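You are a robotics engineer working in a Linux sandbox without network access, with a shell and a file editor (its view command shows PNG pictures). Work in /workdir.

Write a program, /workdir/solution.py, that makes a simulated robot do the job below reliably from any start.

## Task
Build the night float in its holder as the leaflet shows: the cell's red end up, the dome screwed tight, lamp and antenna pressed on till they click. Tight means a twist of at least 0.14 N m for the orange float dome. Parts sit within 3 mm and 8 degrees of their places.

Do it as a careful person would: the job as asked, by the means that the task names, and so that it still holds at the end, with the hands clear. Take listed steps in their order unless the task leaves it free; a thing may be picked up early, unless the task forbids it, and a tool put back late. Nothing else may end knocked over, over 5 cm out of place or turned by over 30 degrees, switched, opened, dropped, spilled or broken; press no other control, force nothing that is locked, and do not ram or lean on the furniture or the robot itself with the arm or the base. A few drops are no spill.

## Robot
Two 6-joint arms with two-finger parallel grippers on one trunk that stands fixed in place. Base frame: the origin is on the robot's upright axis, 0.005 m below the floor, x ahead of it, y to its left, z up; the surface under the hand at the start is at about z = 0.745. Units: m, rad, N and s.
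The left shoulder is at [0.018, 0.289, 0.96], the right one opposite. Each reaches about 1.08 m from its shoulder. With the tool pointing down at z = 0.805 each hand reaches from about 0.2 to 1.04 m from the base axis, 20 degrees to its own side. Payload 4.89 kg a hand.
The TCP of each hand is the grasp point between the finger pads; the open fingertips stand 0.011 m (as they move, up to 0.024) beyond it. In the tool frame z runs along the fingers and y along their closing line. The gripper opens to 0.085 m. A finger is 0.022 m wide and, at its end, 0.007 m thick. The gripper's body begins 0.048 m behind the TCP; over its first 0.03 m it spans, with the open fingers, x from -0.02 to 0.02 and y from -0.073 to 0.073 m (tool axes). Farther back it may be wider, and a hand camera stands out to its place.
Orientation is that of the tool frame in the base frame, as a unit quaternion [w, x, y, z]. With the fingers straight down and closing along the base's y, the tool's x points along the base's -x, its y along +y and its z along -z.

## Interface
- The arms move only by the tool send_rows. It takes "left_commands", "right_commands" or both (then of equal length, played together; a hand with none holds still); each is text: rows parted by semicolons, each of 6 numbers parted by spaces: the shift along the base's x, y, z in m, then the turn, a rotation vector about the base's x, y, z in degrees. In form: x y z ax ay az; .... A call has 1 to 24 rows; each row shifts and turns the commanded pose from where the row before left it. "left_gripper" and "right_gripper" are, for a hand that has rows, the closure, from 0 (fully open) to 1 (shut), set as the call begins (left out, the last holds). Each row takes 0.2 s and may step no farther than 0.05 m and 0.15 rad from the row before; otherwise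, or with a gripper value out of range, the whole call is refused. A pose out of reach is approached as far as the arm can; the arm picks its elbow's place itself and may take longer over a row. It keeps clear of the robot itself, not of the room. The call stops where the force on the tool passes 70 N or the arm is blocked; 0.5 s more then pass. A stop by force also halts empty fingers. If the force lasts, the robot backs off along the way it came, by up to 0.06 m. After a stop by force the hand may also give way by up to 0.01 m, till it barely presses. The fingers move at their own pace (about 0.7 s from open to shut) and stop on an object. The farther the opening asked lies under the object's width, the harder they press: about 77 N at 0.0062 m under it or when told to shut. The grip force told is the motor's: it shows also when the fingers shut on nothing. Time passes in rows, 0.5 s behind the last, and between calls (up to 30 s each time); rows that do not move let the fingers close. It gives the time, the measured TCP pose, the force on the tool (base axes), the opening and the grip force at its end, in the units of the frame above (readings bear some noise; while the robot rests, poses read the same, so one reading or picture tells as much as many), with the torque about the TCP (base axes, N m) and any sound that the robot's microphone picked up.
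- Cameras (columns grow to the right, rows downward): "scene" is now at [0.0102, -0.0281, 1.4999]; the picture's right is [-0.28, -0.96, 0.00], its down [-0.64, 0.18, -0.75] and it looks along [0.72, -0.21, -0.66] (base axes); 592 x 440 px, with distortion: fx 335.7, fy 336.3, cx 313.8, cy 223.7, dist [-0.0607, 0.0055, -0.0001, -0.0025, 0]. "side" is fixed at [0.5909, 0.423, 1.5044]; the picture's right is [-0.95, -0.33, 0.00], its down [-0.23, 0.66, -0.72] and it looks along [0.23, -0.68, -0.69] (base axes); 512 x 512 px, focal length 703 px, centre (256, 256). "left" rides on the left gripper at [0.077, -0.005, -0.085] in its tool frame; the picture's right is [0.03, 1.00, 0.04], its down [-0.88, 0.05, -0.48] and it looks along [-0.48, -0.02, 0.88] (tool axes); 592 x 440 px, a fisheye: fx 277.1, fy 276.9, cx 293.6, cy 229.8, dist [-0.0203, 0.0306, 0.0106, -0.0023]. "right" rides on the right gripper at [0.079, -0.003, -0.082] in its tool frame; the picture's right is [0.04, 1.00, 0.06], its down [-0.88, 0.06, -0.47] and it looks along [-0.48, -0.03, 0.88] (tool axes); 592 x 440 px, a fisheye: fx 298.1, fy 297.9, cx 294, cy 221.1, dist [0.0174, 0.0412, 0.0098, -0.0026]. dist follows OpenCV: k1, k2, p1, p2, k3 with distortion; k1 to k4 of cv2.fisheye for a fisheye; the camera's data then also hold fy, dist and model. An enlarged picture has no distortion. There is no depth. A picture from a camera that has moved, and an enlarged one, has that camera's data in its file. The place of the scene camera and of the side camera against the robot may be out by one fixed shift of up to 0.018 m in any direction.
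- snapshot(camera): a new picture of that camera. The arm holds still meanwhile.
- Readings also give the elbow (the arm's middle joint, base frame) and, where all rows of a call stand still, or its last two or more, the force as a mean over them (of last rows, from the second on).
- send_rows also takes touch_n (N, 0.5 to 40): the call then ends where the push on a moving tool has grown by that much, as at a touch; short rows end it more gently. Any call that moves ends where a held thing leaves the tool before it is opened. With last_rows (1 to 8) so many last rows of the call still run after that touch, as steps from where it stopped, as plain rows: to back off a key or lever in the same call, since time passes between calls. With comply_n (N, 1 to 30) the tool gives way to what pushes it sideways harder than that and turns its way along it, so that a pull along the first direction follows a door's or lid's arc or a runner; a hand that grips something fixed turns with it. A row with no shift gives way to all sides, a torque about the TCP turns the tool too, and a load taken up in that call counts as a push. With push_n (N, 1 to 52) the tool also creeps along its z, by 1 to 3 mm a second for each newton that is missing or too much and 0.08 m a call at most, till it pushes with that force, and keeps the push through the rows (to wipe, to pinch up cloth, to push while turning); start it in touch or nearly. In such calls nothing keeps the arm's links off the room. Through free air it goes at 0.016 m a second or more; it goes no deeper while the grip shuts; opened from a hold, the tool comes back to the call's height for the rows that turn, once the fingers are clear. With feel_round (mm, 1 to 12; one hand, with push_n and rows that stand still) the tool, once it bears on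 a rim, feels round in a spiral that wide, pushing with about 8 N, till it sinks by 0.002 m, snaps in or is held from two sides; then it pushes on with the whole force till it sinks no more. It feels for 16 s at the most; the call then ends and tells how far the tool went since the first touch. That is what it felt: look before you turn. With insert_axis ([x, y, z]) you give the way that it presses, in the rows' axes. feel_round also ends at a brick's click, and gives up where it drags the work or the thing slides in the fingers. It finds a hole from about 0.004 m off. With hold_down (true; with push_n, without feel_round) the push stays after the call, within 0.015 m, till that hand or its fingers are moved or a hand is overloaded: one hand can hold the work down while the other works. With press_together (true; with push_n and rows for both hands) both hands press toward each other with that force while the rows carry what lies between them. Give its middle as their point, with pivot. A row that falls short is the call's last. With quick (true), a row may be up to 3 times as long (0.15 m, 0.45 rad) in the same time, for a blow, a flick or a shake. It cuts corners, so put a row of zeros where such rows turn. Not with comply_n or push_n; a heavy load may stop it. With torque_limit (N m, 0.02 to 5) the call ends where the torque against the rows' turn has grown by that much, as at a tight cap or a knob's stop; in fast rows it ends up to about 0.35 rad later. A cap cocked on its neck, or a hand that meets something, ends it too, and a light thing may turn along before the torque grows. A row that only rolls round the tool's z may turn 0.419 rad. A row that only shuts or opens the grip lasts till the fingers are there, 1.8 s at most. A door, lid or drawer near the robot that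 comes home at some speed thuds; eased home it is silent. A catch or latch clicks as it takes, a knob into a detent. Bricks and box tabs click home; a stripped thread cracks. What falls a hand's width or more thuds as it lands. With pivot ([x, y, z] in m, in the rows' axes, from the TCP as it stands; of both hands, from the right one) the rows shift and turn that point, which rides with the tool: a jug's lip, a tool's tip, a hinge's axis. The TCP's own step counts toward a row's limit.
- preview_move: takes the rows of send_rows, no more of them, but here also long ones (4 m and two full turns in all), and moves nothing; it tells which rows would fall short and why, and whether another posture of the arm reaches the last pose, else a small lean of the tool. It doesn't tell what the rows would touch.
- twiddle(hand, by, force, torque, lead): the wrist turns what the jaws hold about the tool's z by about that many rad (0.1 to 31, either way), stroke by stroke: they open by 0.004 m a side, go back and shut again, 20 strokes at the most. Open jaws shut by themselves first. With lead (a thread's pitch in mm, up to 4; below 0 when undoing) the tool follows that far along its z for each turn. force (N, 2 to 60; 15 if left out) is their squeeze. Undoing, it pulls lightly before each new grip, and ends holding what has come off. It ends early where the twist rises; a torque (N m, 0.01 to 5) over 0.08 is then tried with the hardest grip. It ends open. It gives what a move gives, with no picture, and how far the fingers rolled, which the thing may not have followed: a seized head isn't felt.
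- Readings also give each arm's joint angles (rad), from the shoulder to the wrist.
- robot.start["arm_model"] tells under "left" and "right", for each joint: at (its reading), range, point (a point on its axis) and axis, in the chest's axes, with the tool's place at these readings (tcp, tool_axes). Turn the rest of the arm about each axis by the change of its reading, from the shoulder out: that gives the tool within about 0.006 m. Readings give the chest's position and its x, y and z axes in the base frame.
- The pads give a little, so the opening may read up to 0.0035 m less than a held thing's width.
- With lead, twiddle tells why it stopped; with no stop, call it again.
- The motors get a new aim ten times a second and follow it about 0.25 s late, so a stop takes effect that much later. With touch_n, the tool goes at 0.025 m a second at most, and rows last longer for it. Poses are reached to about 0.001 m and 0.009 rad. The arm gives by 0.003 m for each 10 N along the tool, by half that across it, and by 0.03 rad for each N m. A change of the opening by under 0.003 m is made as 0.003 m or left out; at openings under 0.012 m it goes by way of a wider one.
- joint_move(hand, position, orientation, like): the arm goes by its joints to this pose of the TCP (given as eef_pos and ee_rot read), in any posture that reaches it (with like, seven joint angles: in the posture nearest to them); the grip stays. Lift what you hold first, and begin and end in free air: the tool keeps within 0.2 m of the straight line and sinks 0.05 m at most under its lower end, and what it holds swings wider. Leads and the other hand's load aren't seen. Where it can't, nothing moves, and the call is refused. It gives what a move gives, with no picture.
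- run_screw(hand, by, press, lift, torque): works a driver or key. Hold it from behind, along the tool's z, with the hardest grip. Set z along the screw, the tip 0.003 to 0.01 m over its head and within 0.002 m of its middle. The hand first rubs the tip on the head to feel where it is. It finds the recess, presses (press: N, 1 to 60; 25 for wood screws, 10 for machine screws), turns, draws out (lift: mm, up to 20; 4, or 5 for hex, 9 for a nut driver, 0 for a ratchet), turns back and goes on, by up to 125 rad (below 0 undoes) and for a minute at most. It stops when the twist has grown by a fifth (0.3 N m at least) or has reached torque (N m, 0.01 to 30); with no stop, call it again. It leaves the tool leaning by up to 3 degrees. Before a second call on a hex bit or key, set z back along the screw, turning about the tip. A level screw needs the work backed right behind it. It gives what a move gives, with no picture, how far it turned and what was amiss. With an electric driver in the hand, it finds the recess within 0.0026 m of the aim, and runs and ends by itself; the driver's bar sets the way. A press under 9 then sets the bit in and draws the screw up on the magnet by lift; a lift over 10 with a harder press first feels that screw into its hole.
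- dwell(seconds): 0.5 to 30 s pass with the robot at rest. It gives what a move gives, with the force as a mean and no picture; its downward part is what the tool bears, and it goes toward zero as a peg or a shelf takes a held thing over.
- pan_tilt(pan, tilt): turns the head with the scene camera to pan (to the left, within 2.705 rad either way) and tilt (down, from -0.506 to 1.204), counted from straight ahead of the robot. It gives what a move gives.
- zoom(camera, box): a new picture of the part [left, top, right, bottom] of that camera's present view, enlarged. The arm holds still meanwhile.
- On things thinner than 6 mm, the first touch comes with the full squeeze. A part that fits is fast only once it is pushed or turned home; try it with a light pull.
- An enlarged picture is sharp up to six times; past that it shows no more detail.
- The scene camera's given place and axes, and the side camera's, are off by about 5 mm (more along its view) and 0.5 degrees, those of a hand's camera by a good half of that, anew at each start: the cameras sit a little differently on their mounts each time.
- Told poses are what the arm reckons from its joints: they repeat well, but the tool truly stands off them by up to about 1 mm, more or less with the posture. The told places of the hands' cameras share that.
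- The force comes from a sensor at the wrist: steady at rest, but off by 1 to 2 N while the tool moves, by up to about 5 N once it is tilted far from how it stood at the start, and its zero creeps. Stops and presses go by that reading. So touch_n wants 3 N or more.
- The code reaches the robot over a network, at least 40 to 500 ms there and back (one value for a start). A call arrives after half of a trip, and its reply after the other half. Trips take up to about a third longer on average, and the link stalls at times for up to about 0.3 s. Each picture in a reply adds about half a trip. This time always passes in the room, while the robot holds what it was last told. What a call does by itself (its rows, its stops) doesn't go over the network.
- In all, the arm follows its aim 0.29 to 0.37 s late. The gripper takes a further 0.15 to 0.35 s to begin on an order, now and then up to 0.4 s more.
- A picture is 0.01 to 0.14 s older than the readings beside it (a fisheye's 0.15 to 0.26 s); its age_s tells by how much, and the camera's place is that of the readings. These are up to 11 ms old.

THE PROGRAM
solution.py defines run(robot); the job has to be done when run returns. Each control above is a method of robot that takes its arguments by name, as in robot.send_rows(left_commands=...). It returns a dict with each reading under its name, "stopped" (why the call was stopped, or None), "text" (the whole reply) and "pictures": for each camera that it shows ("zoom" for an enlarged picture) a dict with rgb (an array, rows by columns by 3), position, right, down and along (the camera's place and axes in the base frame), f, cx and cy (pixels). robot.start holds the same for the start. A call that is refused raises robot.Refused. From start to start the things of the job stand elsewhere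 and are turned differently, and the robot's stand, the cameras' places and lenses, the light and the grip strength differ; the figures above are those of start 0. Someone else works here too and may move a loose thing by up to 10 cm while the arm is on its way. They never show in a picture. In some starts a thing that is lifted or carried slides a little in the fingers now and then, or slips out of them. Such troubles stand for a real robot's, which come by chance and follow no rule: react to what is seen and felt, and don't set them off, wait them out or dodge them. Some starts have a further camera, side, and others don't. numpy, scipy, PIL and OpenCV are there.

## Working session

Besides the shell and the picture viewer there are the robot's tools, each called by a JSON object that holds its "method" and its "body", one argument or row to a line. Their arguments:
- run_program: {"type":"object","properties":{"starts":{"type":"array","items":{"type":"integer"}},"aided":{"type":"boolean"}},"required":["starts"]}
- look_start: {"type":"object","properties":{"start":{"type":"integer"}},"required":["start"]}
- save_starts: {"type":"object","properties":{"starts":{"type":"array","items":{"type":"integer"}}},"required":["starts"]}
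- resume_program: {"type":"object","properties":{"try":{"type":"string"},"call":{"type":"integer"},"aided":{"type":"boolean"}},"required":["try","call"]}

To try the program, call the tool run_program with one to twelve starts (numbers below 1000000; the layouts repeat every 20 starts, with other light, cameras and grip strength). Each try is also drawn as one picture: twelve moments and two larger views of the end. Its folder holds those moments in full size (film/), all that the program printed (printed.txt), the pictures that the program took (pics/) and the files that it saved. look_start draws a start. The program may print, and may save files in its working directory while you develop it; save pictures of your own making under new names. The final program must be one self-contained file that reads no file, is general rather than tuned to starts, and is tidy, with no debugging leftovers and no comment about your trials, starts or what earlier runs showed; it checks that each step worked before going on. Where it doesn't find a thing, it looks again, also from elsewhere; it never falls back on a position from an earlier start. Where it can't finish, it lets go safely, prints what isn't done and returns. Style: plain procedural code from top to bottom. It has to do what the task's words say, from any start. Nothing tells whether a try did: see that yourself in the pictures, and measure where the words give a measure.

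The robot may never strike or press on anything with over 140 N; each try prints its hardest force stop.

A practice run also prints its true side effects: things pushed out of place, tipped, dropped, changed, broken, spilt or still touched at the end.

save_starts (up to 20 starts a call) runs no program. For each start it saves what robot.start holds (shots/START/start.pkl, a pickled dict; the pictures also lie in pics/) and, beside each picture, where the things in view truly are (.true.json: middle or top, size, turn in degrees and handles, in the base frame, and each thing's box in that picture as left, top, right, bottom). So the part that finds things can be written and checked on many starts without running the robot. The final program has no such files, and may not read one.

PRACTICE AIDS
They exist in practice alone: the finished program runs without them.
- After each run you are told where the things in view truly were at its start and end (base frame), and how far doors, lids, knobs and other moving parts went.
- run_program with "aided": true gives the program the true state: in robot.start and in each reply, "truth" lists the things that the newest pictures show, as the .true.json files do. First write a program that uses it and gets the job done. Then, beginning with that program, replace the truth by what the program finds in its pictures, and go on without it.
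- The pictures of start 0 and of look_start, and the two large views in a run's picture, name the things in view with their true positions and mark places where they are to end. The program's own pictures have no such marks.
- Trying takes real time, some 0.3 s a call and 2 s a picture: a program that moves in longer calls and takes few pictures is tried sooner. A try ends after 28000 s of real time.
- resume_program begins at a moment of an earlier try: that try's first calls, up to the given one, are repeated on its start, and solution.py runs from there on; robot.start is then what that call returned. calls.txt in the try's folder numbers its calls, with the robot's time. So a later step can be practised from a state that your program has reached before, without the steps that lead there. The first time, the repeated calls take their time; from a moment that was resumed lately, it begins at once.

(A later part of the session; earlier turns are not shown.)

{"method": "run_program", "body": {
  "starts": [3,1,2,8,17,41],
  "aided": true
}}

```text
start 3: the program ran to its end; ended at 394 s after 244 calls; force stops 0; side effects: none; picture: runs/015_start3/film.png
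truly, at the start (base frame, m): brass ballast middle [0.757, 0.006, 0.763], turned -144.0 degrees; blue cell middle [0.788, 0.048, 0.769], turned -64.0 degrees; green lamp insert middle [0.737, -0.186, 0.766], turned 166.0 degrees; orange float dome middle [0.683, -0.28, 0.781], turned 42.0 degrees; lime antenna middle [0.751, -0.23, 0.784], turned 77.0 degrees; black float hull middle [0.72, -0.067, 0.801], turned -73.0 degrees
truly, at the end (base frame, m): brass ballast middle [0.72, -0.068, 0.812], turned -167.0 degrees; blue cell middle [0.789, 0.048, 0.769], turned -72.0 degrees; green lamp insert middle [0.72, -0.067, 0.849], turned 175.0 degrees; orange float dome middle [0.683, -0.279, 0.781], turned 42.0 degrees; lime antenna middle [0.751, -0.23, 0.784], turned 77.0 degrees; line spool middle [0.459, -0.724, 0.752], turned -88.0 degrees; orange carton middle [0.655, -0.763, 0.753], turned -32.0 degrees; card box left front ear middle [0.43, -0.852, 0.745], turned to 0.0 degrees (shut 90.0, open 0.0); card box left side middle [0.509, -0.855, 0.745], turned to 0.0 degrees (shut 90.0, open 0.0)
truly, parts that move: card box left front ear turns from 90 (shut) to 0 (open) degrees: 0 at the start, 0 to 0 on the way, 0 at the end; card box left side turns from 90 (shut) to 0 (open) degrees: 0 at the start, 0 to 0 on the way, 0 at the end
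Not done: the lamp does not go home. Still to be fitted: lamp, dome, antenna.

start 1: the program ran to its end; ended at 27 s after 18 calls; force stops 0; side effects: none; picture: runs/015_start1/film.png
truly, at the start (base frame, m): brass ballast middle [0.811, -0.103, 0.756], turned -54.0 degrees; blue cell middle [0.868, -0.073, 0.744], turned 35.0 degrees; green lamp insert middle [0.77, -0.353, 0.759], turned 27.0 degrees; orange float dome middle [0.721, -0.405, 0.76], turned 159.0 degrees; lime antenna middle [0.666, -0.34, 0.776], turned 30.0 degrees
truly, at the end (base frame, m): brass ballast middle [0.811, -0.103, 0.756], turned -54.0 degrees; blue cell middle [0.868, -0.073, 0.744], turned 35.0 degrees; green lamp insert middle [0.77, -0.353, 0.759], turned 27.0 degrees; orange float dome middle [0.721, -0.405, 0.76], turned 159.0 degrees; lime antenna middle [0.666, -0.34, 0.776], turned 30.0 degrees; line spool middle [0.504, -0.844, 0.746], turned -57.0 degrees
Not done: the hull was not found in its holder. Still to be fitted: ballast, cell, lamp, dome, antenna.

start 2: the program ran to its end; ended at 689 s after 318 calls; force stops 0; side effects: none; picture: runs/015_start2/film.png
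truly, at the start (base frame, m): brass ballast middle [0.806, 0.179, 0.753], turned 150.0 degrees; blue cell middle [0.78, 0.207, 0.759], turned -95.0 degrees; green lamp insert middle [0.752, -0.192, 0.756], turned -136.0 degrees; orange float dome middle [0.866, -0.107, 0.772], turned 22.0 degrees; lime antenna middle [0.717, -0.197, 0.775], turned 91.0 degrees; black float hull middle [0.749, 0.014, 0.792], turned -85.0 degrees
truly, at the end (base frame, m): brass ballast middle [0.749, 0.013, 0.804], turned 126.0 degrees; blue cell middle [0.75, 0.014, 0.823], turned -133.0 degrees; green lamp insert middle [0.749, 0.014, 0.842], turned -126.0 degrees; orange float dome middle [0.749, 0.014, 0.85], turned 96.0 degrees; lime antenna middle [0.749, 0.014, 0.895], turned 100.0 degrees; line spool middle [0.559, -0.733, 0.741], turned -74.0 degrees; orange carton middle [0.701, -0.715, 0.742], turned 9.0 degrees; card box left front ear middle [0.545, -0.806, 0.733], turned to 0.0 degrees (shut 90.0, open 0.0); card box left side middle [0.624, -0.799, 0.733], turned to 0.0 degrees (shut 90.0, open 0.0)
truly, parts that move: card box left front ear turns from 90 (shut) to 0 (open) degrees: 0 at the start, 0 to 0 on the way, 0 at the end; card box left side turns from 90 (shut) to 0 (open) degrees: 0 at the start, 0 to 0 on the way, 0 at the end
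The night float is built.

start 8: the program ran to its end; ended at 25 s after 18 calls; force stops 0; side effects: none; picture: runs/015_start8/film.png
truly, at the start (base frame, m): brass ballast middle [0.827, -0.068, 0.751], turned 135.0 degrees; blue cell middle [0.775, -0.037, 0.757], turned 108.0 degrees; green lamp insert middle [0.803, -0.219, 0.754], turned 82.0 degrees; orange float dome middle [0.794, -0.328, 0.76], turned -176.0 degrees; lime antenna middle [0.713, -0.241, 0.771], turned -37.0 degrees; black float hull middle [0.732, -0.084, 0.787], turned -91.0 degrees; night float kit board middle [0.732, -0.084, 0.749], turned -91.0 degrees
truly, at the end (base frame, m): brass ballast middle [0.827, -0.068, 0.751], turned 135.0 degrees; blue cell middle [0.775, -0.037, 0.757], turned 108.0 degrees; green lamp insert middle [0.803, -0.219, 0.754], turned 82.0 degrees; orange float dome middle [0.794, -0.328, 0.76], turned -176.0 degrees; lime antenna middle [0.713, -0.241, 0.771], turned -37.0 degrees; line spool middle [0.496, -0.773, 0.741], turned -29.0 degrees
Not done: the hull was not found in its holder. Still to be fitted: ballast, cell, lamp, dome, antenna.

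start 17: the program ran to its end; ended at 23 s after 18 calls; force stops 0; side effects: none; picture: runs/015_start17/film.png
truly, at the start (base frame, m): brass ballast middle [0.921, 0.147, 0.737], turned -6.0 degrees; blue cell middle [0.856, 0.051, 0.757], turned 128.0 degrees; green lamp insert middle [0.793, -0.031, 0.754], turned 9.0 degrees; orange float dome middle [0.79, -0.134, 0.768], turned 114.0 degrees; lime antenna middle [0.728, -0.105, 0.771], turned -178.0 degrees
truly, at the end (base frame, m): brass ballast middle [0.921, 0.147, 0.737], turned -6.0 degrees; blue cell middle [0.856, 0.051, 0.757], turned 128.0 degrees; green lamp insert middle [0.793, -0.031, 0.754], turned 9.0 degrees; orange float dome middle [0.79, -0.134, 0.768], turned 114.0 degrees; lime antenna middle [0.728, -0.105, 0.771], turned -178.0 degrees; line spool middle [0.512, -0.603, 0.741], turned -101.0 degrees; card box left front ear middle [0.517, -0.728, 0.733], turned to 0.0 degrees (shut 90.0, open 0.0); card box left side middle [0.596, -0.726, 0.733], turned to 0.0 degrees (shut 90.0, open 0.0); orange carton middle [0.722, -0.673, 0.745], turned -30.0 degrees; card box left back ear middle [0.673, -0.725, 0.733], turned to 0.0 degrees (shut 90.0, open 0.0); card box inner wall middle [0.475, -0.839, 0.733], turned to 0.0 degrees (shut 90.0, open 0.0); card box wall top middle [0.497, -0.838, 0.733], turned to -0.0 degrees (shut 90.0, open 0.0); card box front wall middle [0.519, -0.838, 0.733], turned to -0.0 degrees (shut 90.0, open 0.0)
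truly, parts that move: card box left front ear turns from 90 (shut) to 0 (open) degrees: 0 at the start, 0 to 0 on the way, 0 at the end; card box left side turns from 90 (shut) to 0 (open) degrees: 0 at the start, 0 to 0 on the way, 0 at the end; card box left back ear turns from 90 (shut) to 0 (open) degrees: 0 at the start, 0 to 0 on the way, 0 at the end; card box inner wall turns from 90 (shut) to 0 (open) degrees: 0 at the start, 0 to 0 on the way, 0 at the end; card box wall top turns from 90 (shut) to 0 (open) degrees: -0 at the start, -0 to -0 on the way, -0 at the end; card box front wall turns from 90 (shut) to 0 (open) degrees: -0 at the start, -0 to -0 on the way, -0 at the end
Not done: the hull was not found in its holder. Still to be fitted: ballast, cell, lamp, dome, antenna.

start 41: the program ran to its end; ended at 28 s after 18 calls; force stops 0; side effects: none; picture: runs/015_start41/film.png
truly, at the start (base frame, m): brass ballast middle [0.811, -0.103, 0.756], turned -54.0 degrees; blue cell middle [0.845, -0.055, 0.75], turned 56.0 degrees; green lamp insert middle [0.77, -0.353, 0.759], turned 27.0 degrees; orange float dome middle [0.721, -0.405, 0.76], turned 159.0 degrees; lime antenna middle [0.666, -0.34, 0.776], turned 30.0 degrees; black float hull middle [0.722, -0.154, 0.792], turned -91.0 degrees
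truly, at the end (base frame, m): brass ballast middle [0.811, -0.103, 0.756], turned -54.0 degrees; blue cell middle [0.845, -0.055, 0.75], turned 56.0 degrees; green lamp insert middle [0.77, -0.353, 0.759], turned 27.0 degrees; orange float dome middle [0.721, -0.405, 0.76], turned 159.0 degrees; lime antenna middle [0.666, -0.34, 0.776], turned 30.0 degrees; line spool middle [0.504, -0.844, 0.746], turned -57.0 degrees
Not done: the hull was not found in its holder. Still to be fitted: ballast, cell, lamp, dome, antenna.
```

```bash
cd /workdir && ls && wc -l src/*.py dev/*.py && cat src/10_head.py src/20_robot.py src/30_camera.py
```

```text
__pycache__
build.sh
dev
pics
runs
shots
solution.py
src
start0
view
  118 src/10_head.py
  231 src/20_robot.py
  111 src/30_camera.py
  131 src/40_fit.py
  277 src/50_find.py
  179 src/60_handle.py
  251 src/70_build.py
   15 src/90_begin.py
   14 src/95_run.py
   77 dev/base0.py
   48 dev/collect.py
   17 dev/e1.py
   31 dev/e2.py
   34 dev/e3.py
    7 dev/e4.py
   20 dev/e5.py
   13 dev/e6.py
   28 dev/e7.py
   11 dev/e8.py
   24 dev/f1.py
   25 dev/f2.py
   12 dev/f3.py
   24 dev/f4.py
   11 dev/grid.py
   64 dev/hook.py
   68 dev/lib.py
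   12 dev/mont.py
   30 dev/s1.py
   11 dev/tile.py
    9 dev/v1.py
   13 dev/v2.py
 1916 total
"""Builds the night float in its holder: ballast, cell, lamp, dome, antenna.

Every part is a solid of revolution. It is found by its colour, and its place and axis are fitted to its outline in
pictures from the hands' cameras, which are first calibrated on the hull. Lengths are in m unless marked mm.
"""
import re

import cv2
import numpy as np
from scipy.spatial.transform import Rotation

HANDS = ("left", "right")
PARTS = ("ballast", "cell", "lamp", "dome", "antenna")
UP = np.array([0.0, 0.0, 1.0])
DOWN = np.diag([-1.0, 1.0, -1.0])
OPEN = 0.085
TIGHT = 0.26

# Cross-sections at scale 1, in mm: radius, height and the finish of the face that leads to the next corner.
PROFILES = {
    "ballast": [(0, 0, "brass"), (6.1, 0, "brass"), (6.97, 0.8, "brass"), (6.97, 11.2, "brass"), (6.1, 12, "brass"),
                (0, 12, "")],
    "cell": [(0, 0, "pale"), (6.1, 0, "pale"), (7, 1.1, "blue"), (7.05, 18.2, "red"), (7, 23.5, "pale"),
             (6.3, 24.4, "pale"), (2.5, 24.4, "pale"), (2.4, 25.2, "pale"), (0, 25.2, "")],
    "lamp": [(0, 6.2, "green"), (10.2, 6.2, "green"), (10.2, 0, "green"), (13.35, 0, "green"), (13.47, 10.4, "green"),
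             (12.7, 11, "green"), (2.9, 11, "pale"), (2.42, 18.6, "pale"), (1.6, 19.3, "pale"), (0, 19.3, "")],
    "dome": [(0, 19, "orange"), (16.5, 19, "orange"), (16.5, 0, "orange"), (22, 0, "orange"), (22, 12.9, "orange"),
             (21.1, 18.3, "orange"), (18.9, 23.6, "orange"), (15.15, 29.6, "orange"), (6.6, 40.1, "orange"),
             (3.92, 40.1, "pale"), (3.92, 48.25, "pale"), (3.2, 49.15, "pale"), (0, 49.15, "")],
    "antenna": [(0, 9, "lime"), (4.2, 9, "lime"), (4.2, 0, "lime"), (6.5, 0, "lime"), (6.55, 13.7, "lime"),
                (2.9, 15, "lime"), (2.9, 38.4, "lime"), (4.3, 41.6, "lime"), (4.45, 53.4, "lime"), (3, 55.2, "lime"),
                (0, 55.2, "")],
    "hull": [(0, 26, "dim"), (4, 26, "dim"), (17.2, 48, "dim"), (21.6, 61, "black"), (22.08, 70.85, "white"),
             (22.07, 74.4, "black"), (22, 76, "black"), (16.52, 76.1, "white"), (16.54, 82.7, "white"),
             (10, 83.2, "white"), (10, 89.2, "white"), (8.6, 89.2, "white"), (7.65, 87.8, "white"), (7.65, 76, "black"),
             (7.65, 50, "black"), (0, 50, "")],
}
# What each thing takes up, as stacked cylinders in mm: radius, foot, top.
BULK = {
    "ballast": [(7, 0, 12)],
    "cell": [(7, 0, 25)],
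    "lamp": [(13.5, 0, 11), (2.5, 11, 19.2)],
    "dome": [(22, 0, 22), (19, 22, 30), (14, 30, 38), (5, 38, 49.2)],
    "antenna": [(6.5, 0, 14), (4.4, 14, 55)],
    "hull": [(12, 23, 40), (19, 40, 54), (22, 54, 76), (16.5, 76, 83.2), (10, 83, 89.4)],
    "holder": [(30, 0, 23)],
    "peg": [(3.5, 0, 8)],
}
# The coloured finishes: their range of hue in degrees, and the saturations from which they begin and fully count.
TINTS = {"brass": (34, 61, 0.43, 0.58), "blue": (212, 250, 0.14, 0.32), "red": (-20, 14, 0.3, 0.55),
         "green": (90, 165, 0.24, 0.38), "orange": (-5, 24, 0.42, 0.64), "lime": (67, 90, 0.42, 0.62),
         "wood": (22, 50, 0.1, 0.2)}
# How each thing is spotted: its finish, the radius of that patch and the height of its middle, in mm.
MARKS = {"ballast": ("brass", 6.5, 6), "cell": ("blue", 6.5, 9), "lamp": ("green", 12, 5), "dome": ("orange", 20, 17),
         "antenna": ("lime", 8, 25), "hull": ("bare", 21, 77)}
# Where each part is gripped, in mm: radius, foot and top of its straight wall, and the least length to hold of it.
WAISTS = {"ballast": (7, 0.8, 11.2, 4.5), "cell": (7, 1, 23.5, 7), "lamp": (13.4, 0, 10.4, 5), "dome": (22, 0, 14, 6),
          "antenna": (6.5, 0, 13.7, 6)}
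# How each part goes on, in mm: how far the fingers stay above its foot, and the heights of that foot on the hull where
# it hangs free, where it meets the rim, where it is surely in, and where it is home.
SEATS = {"ballast": (5, 97, 89.4, 86.2, 50), "cell": (13, 97, 89.4, 78.5, 62), "lamp": (2.7, 97, 89.4, 86.5, 83.2),
         "dome": (5, 110, 94.2, 82.6, 76), "antenna": (3.5, 133, 125.2, 121.5, 116.1)}
BOARD = np.array([0.240, 0.460, 0.014])
PEG = np.array([-40.0, -175.0, 0.0])

# What the program knows: the last readings, the cameras and their corrections, and where things are.
S = {}


class Stuck(Exception):
    """The job cannot go on."""


def unit(v):
    return v / np.maximum(np.linalg.norm(v, axis=-1, keepdims=True), 1e-12)


def dot(a, b):
    return np.sum(a * b, axis=-1)


def turn(vector):
    return Rotation.from_rotvec(vector).as_matrix()


def level(angle):
    """The level direction at this bearing."""
    return np.stack([np.cos(angle), np.sin(angle), np.zeros_like(angle)], -1)


def degrees_between(a, b):
    return np.degrees(np.arccos(np.clip(dot(unit(a), unit(b)), -1, 1)))


def frame(axis):
    """A rotation whose z is this axis."""
    x = unit(np.cross([0.0, 1.0, 0.0] if abs(axis[1]) < 0.9 else [1.0, 0.0, 0.0], axis))
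    return np.stack([x, np.cross(axis, x), axis], 1)


def mm(length):
    """A length of the drawing at this kit's scale, in m."""
    return 0.001 * S["scale"] * length


def height(name):
    return mm(BULK[name][-1][2])


def radius(name):
    return mm(max(c[0] for c in BULK[name]))


def middle(name, place):
    """A place is a pair: the middle of the thing's foot, and its axis."""
    return place[0] + place[1] * height(name) / 2


# ---------------------------------------------------------------- the robot

def call(control, **arguments):
    reply = getattr(S["robot"], control)(**arguments)
    if "left_eef_pos" in reply:
        S["now"] = reply
    for line in re.findall(r"heard: (.*)", reply["text"]):
        S["heard"] += re.findall(r"[a-z]+", line)
    return reply


def pose(hand):
    w, x, y, z = S["now"][hand + "_ee_rot"]
    return np.array(S["now"][hand + "_eef_pos"], float), Rotation.from_quat([x, y, z, w]).as_matrix()


def opening(hand):
    return S["now"][hand + "_gripper_width"]


def force(hand):
    return np.array(S["now"].get(hand + "_mean force", S["now"][hand + "_wrist_force"]), float)


def other(hand):
    return HANDS[hand == "left"]


def fingertip(width):
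    """How far the fingertips stand beyond the TCP at this opening."""
    return np.sqrt(0.057 ** 2 - (width / 2 - 0.0055) ** 2) - 0.0326


def send(hand, rows, width=None, **options):
    """Plays rows of a shift and a turn in rad. Returns why they stopped, or None."""
    if width is not None:
        options[hand + "_gripper"] = float(np.clip(1 - width / OPEN, 0, 1))
    for first in range(0, len(rows), 24):
        text = "; ".join(" ".join("%.5f" % v for v in np.r_[row[:3], np.degrees(row[3:])])
                         for row in rows[first:first + 24])
        stopped = call("send_rows", **{hand + "_commands": text}, **options)["stopped"]
        if stopped:
            return stopped
    return None


def set_jaws(hand, width):
    send(hand, np.zeros((3, 6)), width)


def shift(hand, by, spin=np.zeros(3), step=0.02, rest=1, **options):
    """Moves straight by this shift and rotation vector, then stands for so many rows."""
    count = int(np.ceil(max(np.linalg.norm(by) / step, np.linalg.norm(spin) / 0.12, 1)))
    return send(hand, [np.r_[by, spin] / count] * count + [np.zeros(6)] * rest, **options)


def glide(hand, p, R, **options):
    """Moves straight to a pose nearby."""
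    p0, R0 = pose(hand)
    return shift(hand, p - p0, Rotation.from_matrix(R @ R0.T).as_rotvec(), **options)


def read_arm(start, hand):
    model = start["arm_model"][hand]
    point = np.array(model["point"]) @ np.array(start["chest axes"]) + start["chest position"]
    across = np.array(model["axis"][1]) @ np.array(start["chest axes"])
    flat = point - np.outer((point - point[0]) @ across, across)
    return {"base": point[0], "side": (point[6] - point[0]) @ across,
            "upper": np.linalg.norm(flat[3] - flat[1]), "fore": np.linalg.norm(flat[4] - flat[3]),
            "wrist": abs((point[6] - point[5]) @ np.array(model["axis"][5])),
            "tool": abs((np.array(model["tcp"]) - model["point"][5]) @ np.array(model["axis"][6]))}


def wrist_of(hand, p, z):
    """The wrist's centre, the arm's joint axis, and the link that leads to the wrist, for tool directions z."""
    arm = S["arms"][hand]
    wrist = p - arm["tool"] * z
    out = wrist - arm["base"]
    swing = np.arcsin(np.clip(arm["side"] / np.hypot(out[..., 0], out[..., 1]), -1, 1))
    across = level(np.arctan2(out[..., 1], out[..., 0]) - swing + np.pi / 2)
    return wrist, across, unit(np.cross(z, across))


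def roll_of(hand, p, R):
    link = wrist_of(hand, p, R[..., 2])[2]
    return np.arctan2(dot(np.cross(R[..., 0], link), R[..., 2]), -dot(link, R[..., 0]))


def slack(hand, p, R):
    """How much farther the arm could stretch at these poses; below zero where it cannot take them."""
    arm = S["arms"][hand]
    wrist, across, link = wrist_of(hand, p, R[..., 2])
    stretch = np.linalg.norm(wrist - arm["wrist"] * link - arm["side"] * across - arm["base"], axis=-1)
    sound = (np.abs(dot(R[..., 2], across)) < 0.965) & (np.abs(roll_of(hand, p, R)) < 2.8) & (stretch > 0.28)
    return np.where(sound, arm["upper"] + arm["fore"] - 0.006 - stretch, -1.0)


def hand_balls(hand, width):
    """Balls (x, y, z, radius) in the tool frame that cover the gripper; all but the pads have some room to spare."""
    tip, half = fingertip(width), width / 2
    balls = [(x, half + 0.0037, tip - z, 0.0037) for x in (-0.0075, 0, 0.0075) for z in (0.0037, 0.011, 0.02, 0.03)]
    balls += [(0, half + 0.008, tip - z, 0.008) for z in (0.014, 0.022, 0.03)]
    balls += [(x, half + y, tip - z, 0.011) for x in (-0.006, 0.006) for y, z in ((0.013, 0.041), (0.023, 0.051))]
    balls += [(0, half / 2 + 0.04, tip - 0.07, 0.016), (0, 0.055 + half / 6, -0.066 - half / 2, 0.016)]
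    balls += [(x, half / 2 + 0.017, tip - 0.072, 0.012) for x in (-0.011, 0.011)]
    balls += [(x, -y, z, r) for x, y, z, r in balls]
    balls += [(0, y, -0.09, 0.03) for y in (-0.022, 0.022)] + [(0, 0, z, 0.045) for z in (-0.115, -0.15, -0.19)]
    balls += [(-0.042, 0, z, 0.02) for z in (-0.094, -0.118)] + [(0.055, 0, -0.115, 0.016)]
    at, axes = S["mounts"][hand]
    return np.array(balls + [(*(at - 0.013 * axes[:, 2]), 0.022)])


def body_balls(hand, p, R, width, load=None):
    """Centres and radii of balls over the gripper, its load, the wrist and the forearm, for rows of poses."""
    arm, balls = S["arms"][hand], hand_balls(hand, width)
    if load:
        name, (foot, axis) = load
        ring = level(np.arange(8) * np.pi / 4) @ frame(axis).T
        balls = np.vstack([balls] + [np.c_[foot + mm(z) * axis + mm(r) * ring, np.zeros(8)]
                                     for r, *ends in BULK[name] for z in ends])
    wrist, across, link = wrist_of(hand, p, R[:, :, 2])
    knuckle = wrist - arm["wrist"] * link
    fore = knuckle - arm["side"] * across
    span = fore - arm["base"]
    rise = np.sqrt(np.maximum(arm["fore"] * arm["upper"] - dot(span, span) / 4, 0))
    elbow = fore - span / 2 + rise[:, None] * unit(np.cross(span, across))
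    links = [wrist, knuckle, (knuckle + fore) / 2] + [fore + t * (elbow - fore) for t in (0, 0.25, 0.5, 0.75, 1)]
    centres = np.concatenate([p[:, None] + np.einsum("nij,kj->nki", R, balls[:, :3]), np.stack(links, 1)], 1)
    return centres, np.r_[balls[:, 3], [0.066] * len(links)]


def box_gap(points, box):
    centre, axes, half = box
    q = np.abs((points - centre) @ axes) - half
    return np.linalg.norm(np.maximum(q, 0), axis=-1) + np.minimum(q.max(-1), 0)


def thing_gap(points, name, place):
    offset = points - place[0]
    z = offset @ place[1]
    r = np.sqrt(np.maximum(dot(offset, offset) - z * z, 0))
    gaps = []
    for wide, foot, top in BULK[name]:
        a, b = r - mm(wide), np.maximum(mm(foot) - z, z - mm(top))
        gaps.append(np.hypot(np.maximum(a, 0), np.maximum(b, 0)) + np.minimum(np.maximum(a, b), 0))
    return np.min(gaps, 0)


def ground_gap(points):
    return np.minimum(points[..., 2] - S["table"], box_gap(points, S["board"]))


def things_gap(points, skip=()):
    gaps = [thing_gap(points, name, place) for name, place in S["things"].items() if name not in skip]
    return np.min(gaps + [box_gap(points, S["leaflet"])], 0)


def room(hand, p, R, width, skip=(), load=None):
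    """For rows of poses, the least gap to the ground and the least gap to the things and to the other hand."""
    centres, radii = body_balls(hand, p, R, width, load)
    gap = (things_gap(centres, skip) - radii).min(1)
    p2, R2 = pose(other(hand))
    centres2, radii2 = body_balls(other(hand), p2[None], R2[None], opening(other(hand)))
    for i in np.flatnonzero(np.linalg.norm(p - p2, axis=1) < 0.2):
        apart = np.linalg.norm(centres[i, :, None] - centres2[0], axis=-1) - radii[:, None] - radii2
        gap[i] = min(gap[i], apart.min())
    return (ground_gap(centres) - radii).min(1), gap


def sweep(hand, stations):
    """Close-set poses through the stations, with the wrist rolling the way that its joint allows."""
    ps, Rs = [stations[0][0][None]], [stations[0][1][None]]
    for (p0, R0), (p1, R1) in zip(stations, stations[1:]):
        roll0, roll1 = roll_of(hand, p0, R0), roll_of(hand, p1, R1)
        count = max(np.linalg.norm(p1 - p0) / 0.008, abs(roll1 - roll0) / 0.03, degrees_between(R0[:, 2], R1[:, 2]), 1)
        t = np.linspace(0, 1, int(count) + 2)[1:, None]
        p, z, roll = p0 + t * (p1 - p0), unit(R0[:, 2] + t * (R1[:, 2] - R0[:, 2])), roll0 + t * (roll1 - roll0)
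        link = wrist_of(hand, p, z)[2]
        x = -np.cos(roll) * link - np.sin(roll) * np.cross(z, link)
        ps.append(p)
        Rs.append(np.stack([x, np.cross(z, x), z], -1))
    return np.concatenate(ps), np.concatenate(Rs)


def rows_along(ps, Rs):
    rows, last = [], 0
    for i in range(1, len(ps)):
        row = np.r_[ps[i] - ps[last], Rotation.from_matrix(Rs[i] @ Rs[last].T).as_rotvec()]
        corner = i == len(ps) - 1 or np.linalg.norm(unit(ps[i + 1] - ps[i]) - unit(ps[i] - ps[i - 1])) > 0.1
        if corner or np.linalg.norm(row[:3]) > 0.033 or np.linalg.norm(row[3:]) > 0.11:
            count = int(np.linalg.norm(row[3:]) / 0.148) + 1
            rows += [row / count] * count + [np.zeros(6)] * int(corner)
            last = i
    return rows


def travel(hand, p, R, width=None):
    """Goes to a pose by the lowest way that keeps clear of all that is known. Returns whether it got there."""
    p0, R0 = pose(hand)
    ways = [[(p0, R0), (p, R)]]
    for z in min(p0[2], p[2]) + np.arange(0.02, 0.34, 0.03):
        for inward in (0, 0.06):
            over = [np.r_[q[:2], max(z, q[2])] + inward * unit((S["arms"][hand]["base"] - q) * [1, 1, 0])
                    for q in (p0, p)]
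            ways.append([(p0, R0), (over[0], R0), (over[1], R), (p, R)])
    best, best_gap = None, -0.012
    for way in ways:
        ps, Rs = sweep(hand, way)
        free = slack(hand, ps, Rs)
        if free.min() < min(0, free[0]) - 0.003:
            continue
        gap = np.minimum(*room(hand, ps, Rs, max(opening(hand), width or 0), load=S["held"].get(hand)))
        wanted = np.minimum(gap[0] + 0.15 * np.linalg.norm(ps - p0, axis=1), gap[-1] + 0.15 * np.linalg.norm(ps - p, axis=1))
        spare = (gap - np.minimum(wanted - 0.002, 0.018)).min()
        if spare > best_gap and gap.min() > min(gap[0], gap[-1], 0.004) - 0.002:
            best, best_gap = (ps, Rs), spare
        if best_gap >= 0:
            break
    if best is None:
        return False
    stopped = send(hand, rows_along(*best), width)
    return not stopped and np.linalg.norm(pose(hand)[0] - p) < 0.006


def park(hand):
    """Takes a hand out of the way of the other hand and of the scene camera."""
    base = S["arms"][hand]["base"]
    p = np.array([base[0] + 0.42, base[1] * 1.25, S["table"] + 0.3])
    return np.linalg.norm(pose(hand)[0] - p) < 0.02 or travel(hand, p, DOWN)


# ---------------------------------------------------------------- cameras

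def picture(camera, data):
    axes = np.stack([data["right"], data["down"], data["along"]], 1)
    return {"camera": camera, "at": np.array(data["position"], float), "axes": Rotation.from_matrix(axes).as_matrix(),
            "focal": np.array([data["f"], data.get("fy", data["f"])]), "centre": np.array([data["cx"], data["cy"]]),
            "dist": data.get("dist"), "model": data.get("model"), "fingers": [],
            "rgb": cv2.GaussianBlur(np.asarray(data["rgb"], np.float32), (0, 0), 1.0)}


def eye(pic, fix=None):
    """The camera's place and axes with its correction, a shift and a turn in its own axes."""
    fix = S["fixes"][pic["camera"]] if fix is None else fix
    return pic["at"] + pic["axes"] @ fix[:3], pic["axes"] @ turn(fix[3:])


def project(pic, points, fix=None):
    at, axes = eye(pic, fix)
    q, k = (points - at) @ axes, pic["dist"]
    if pic["model"] == "fisheye":
        t = np.arctan2(np.linalg.norm(q[..., :2], axis=-1, keepdims=True), q[..., 2:])
        flat = unit(q[..., :2]) * t * (1 + k[0] * t ** 2 + k[1] * t ** 4 + k[2] * t ** 6 + k[3] * t ** 8)
    else:
        flat = q[..., :2] / np.maximum(q[..., 2:], 1e-4)
        if k is not None:
            r2 = dot(flat, flat)[..., None]
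            flat = flat * (1 + k[0] * r2 + k[1] * r2 ** 2 + 2 * dot(flat, k[3:1:-1])[..., None]) + r2 * k[3:1:-1]
    return pic["centre"] + pic["focal"] * flat


def rays(pic, pixels):
    """The camera's place and the directions through these pixels of an enlarged picture."""
    at, axes = eye(pic)
    flat = (np.asarray(pixels, float) - pic["centre"]) / pic["focal"]
    return at, unit(np.concatenate([flat, np.ones_like(flat[..., :1])], -1) @ axes.T)


def on_level(pic, pixels, z):
    at, way = rays(pic, pixels)
    return at + way * (z - at[2]) / np.minimum(way[..., 2:], -1e-3)


def sample(image, pixels):
    pixels = (pixels - 0.5).astype(np.float32)
    return cv2.remap(image, pixels[..., 0], pixels[..., 1], cv2.INTER_LINEAR)


def in_view(pic, pixels, border=2):
    return np.all((pixels > border) & (pixels < np.array(pic["rgb"].shape[1::-1]) - border), -1)


def finger_boxes(p, R, width):
    return [(p + R @ [0, side * (width / 2 + 0.008), fingertip(width) - 0.03], R, np.array([0.012, 0.008, 0.0305]))
            for side in (-1, 1)]


def sight_gap(pic, points, skip=()):
    """How well the sight lines to these points clear the fingers, the board and the things."""
    line = points[:, None] + unit(eye(pic)[0] - points)[:, None] * np.geomspace(0.002, 0.25, 40)[:, None]
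    gaps = [box_gap(line, box) for box in pic["fingers"]] + [box_gap(line, S["board"]) + 0.003]
    return np.min(gaps + [things_gap(line, skip)], (0, 2))


def zoom(camera, point, reach):
    """An enlarged picture of what lies within reach of a point."""
    lens = dict(S["lenses"][camera])
    if camera in HANDS:
        (p, R), (at, axes) = pose(camera), S["mounts"][camera]
        lens.update(at=p + R @ at, axes=R @ axes)
    size = np.array(lens["rgb"].shape[1::-1])
    half = np.clip(lens["focal"][0] * reach / np.linalg.norm(point - lens["at"]), 42, size[1] / 2 - 1)
    centre = np.clip(project(lens, point), half, size - half)
    box = [int(v) for v in np.r_[centre - half, centre + half]]
    pic = picture(camera, call("zoom", camera=camera, box=box)["pictures"]["zoom"])
    pic["fingers"] = [box for hand in HANDS for box in finger_boxes(*pose(hand), opening(hand))]
    return pic


def view_poses(hand, target, distance, slope, skip=()):
    """Poses from which the hand's camera sees a point: bearing, cost and pose, the best one at each bearing."""
    bearing, farther, lean = [g.ravel() for g in np.meshgrid(np.radians(np.arange(0, 360, 15)), (0, 0.04, 0.09, 0.16),
                                                             np.radians((0, 12, 25)), indexing="ij")]
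    sight = np.cos(np.radians(slope)) * level(bearing) + np.sin(np.radians(slope)) * UP
    outward = unit((target - S["arms"][hand]["base"]) * [1, 1, 0])
    R = turn(lean[:, None] * np.cross(outward, UP)) @ turn((bearing - np.pi)[:, None] * UP) @ DOWN
    p = target + (distance + farther)[:, None] * sight - R @ S["mounts"][hand][0]
    line = target + sight[:, None] * np.arange(0.008, 0.2, 0.008)[:, None]
    free = np.minimum(things_gap(line, skip), ground_gap(line)).min(1)
    for box in finger_boxes(np.zeros(3), np.eye(3), OPEN):
        free = np.minimum(free, box_gap((line - p[:, None]) @ R, box).min(1))
    cost = 6 * farther + 0.6 * lean + 100 * np.clip(0.01 - free, 0, 0.02)
    cost[(slack(hand, p, R) < 0.004) | (np.minimum(*room(hand, p, R, OPEN)) < 0.015)] = np.inf
    best = cost.reshape(24, -1).argmin(1) + np.arange(24) * (len(cost) // 24)
    return [(bearing[i], cost[i], p[i], R[i]) for i in best if np.isfinite(cost[i])]


def look(hand, target, reach, taken, distance=0.2, slope=54, skip=()):
    """Takes a picture of a point from a side that the pictures taken so far do not show. None if there is no way."""
    sides = [unit((eye(pic)[0] - target) * [1, 1, 0]) for pic in taken]
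    roll = roll_of(hand, *pose(hand))

    def cost(view):
        apart = min([degrees_between(level(view[0]), side) for side in sides] + [85])
        return view[1] - apart / 45 + 0.12 * abs(roll_of(hand, *view[2:]) - roll)

    for view in sorted(view_poses(hand, target, distance, slope, skip), key=cost)[:4]:
        if travel(hand, view[2], view[3], OPEN):
            return zoom(hand, target, reach)
    return None
```

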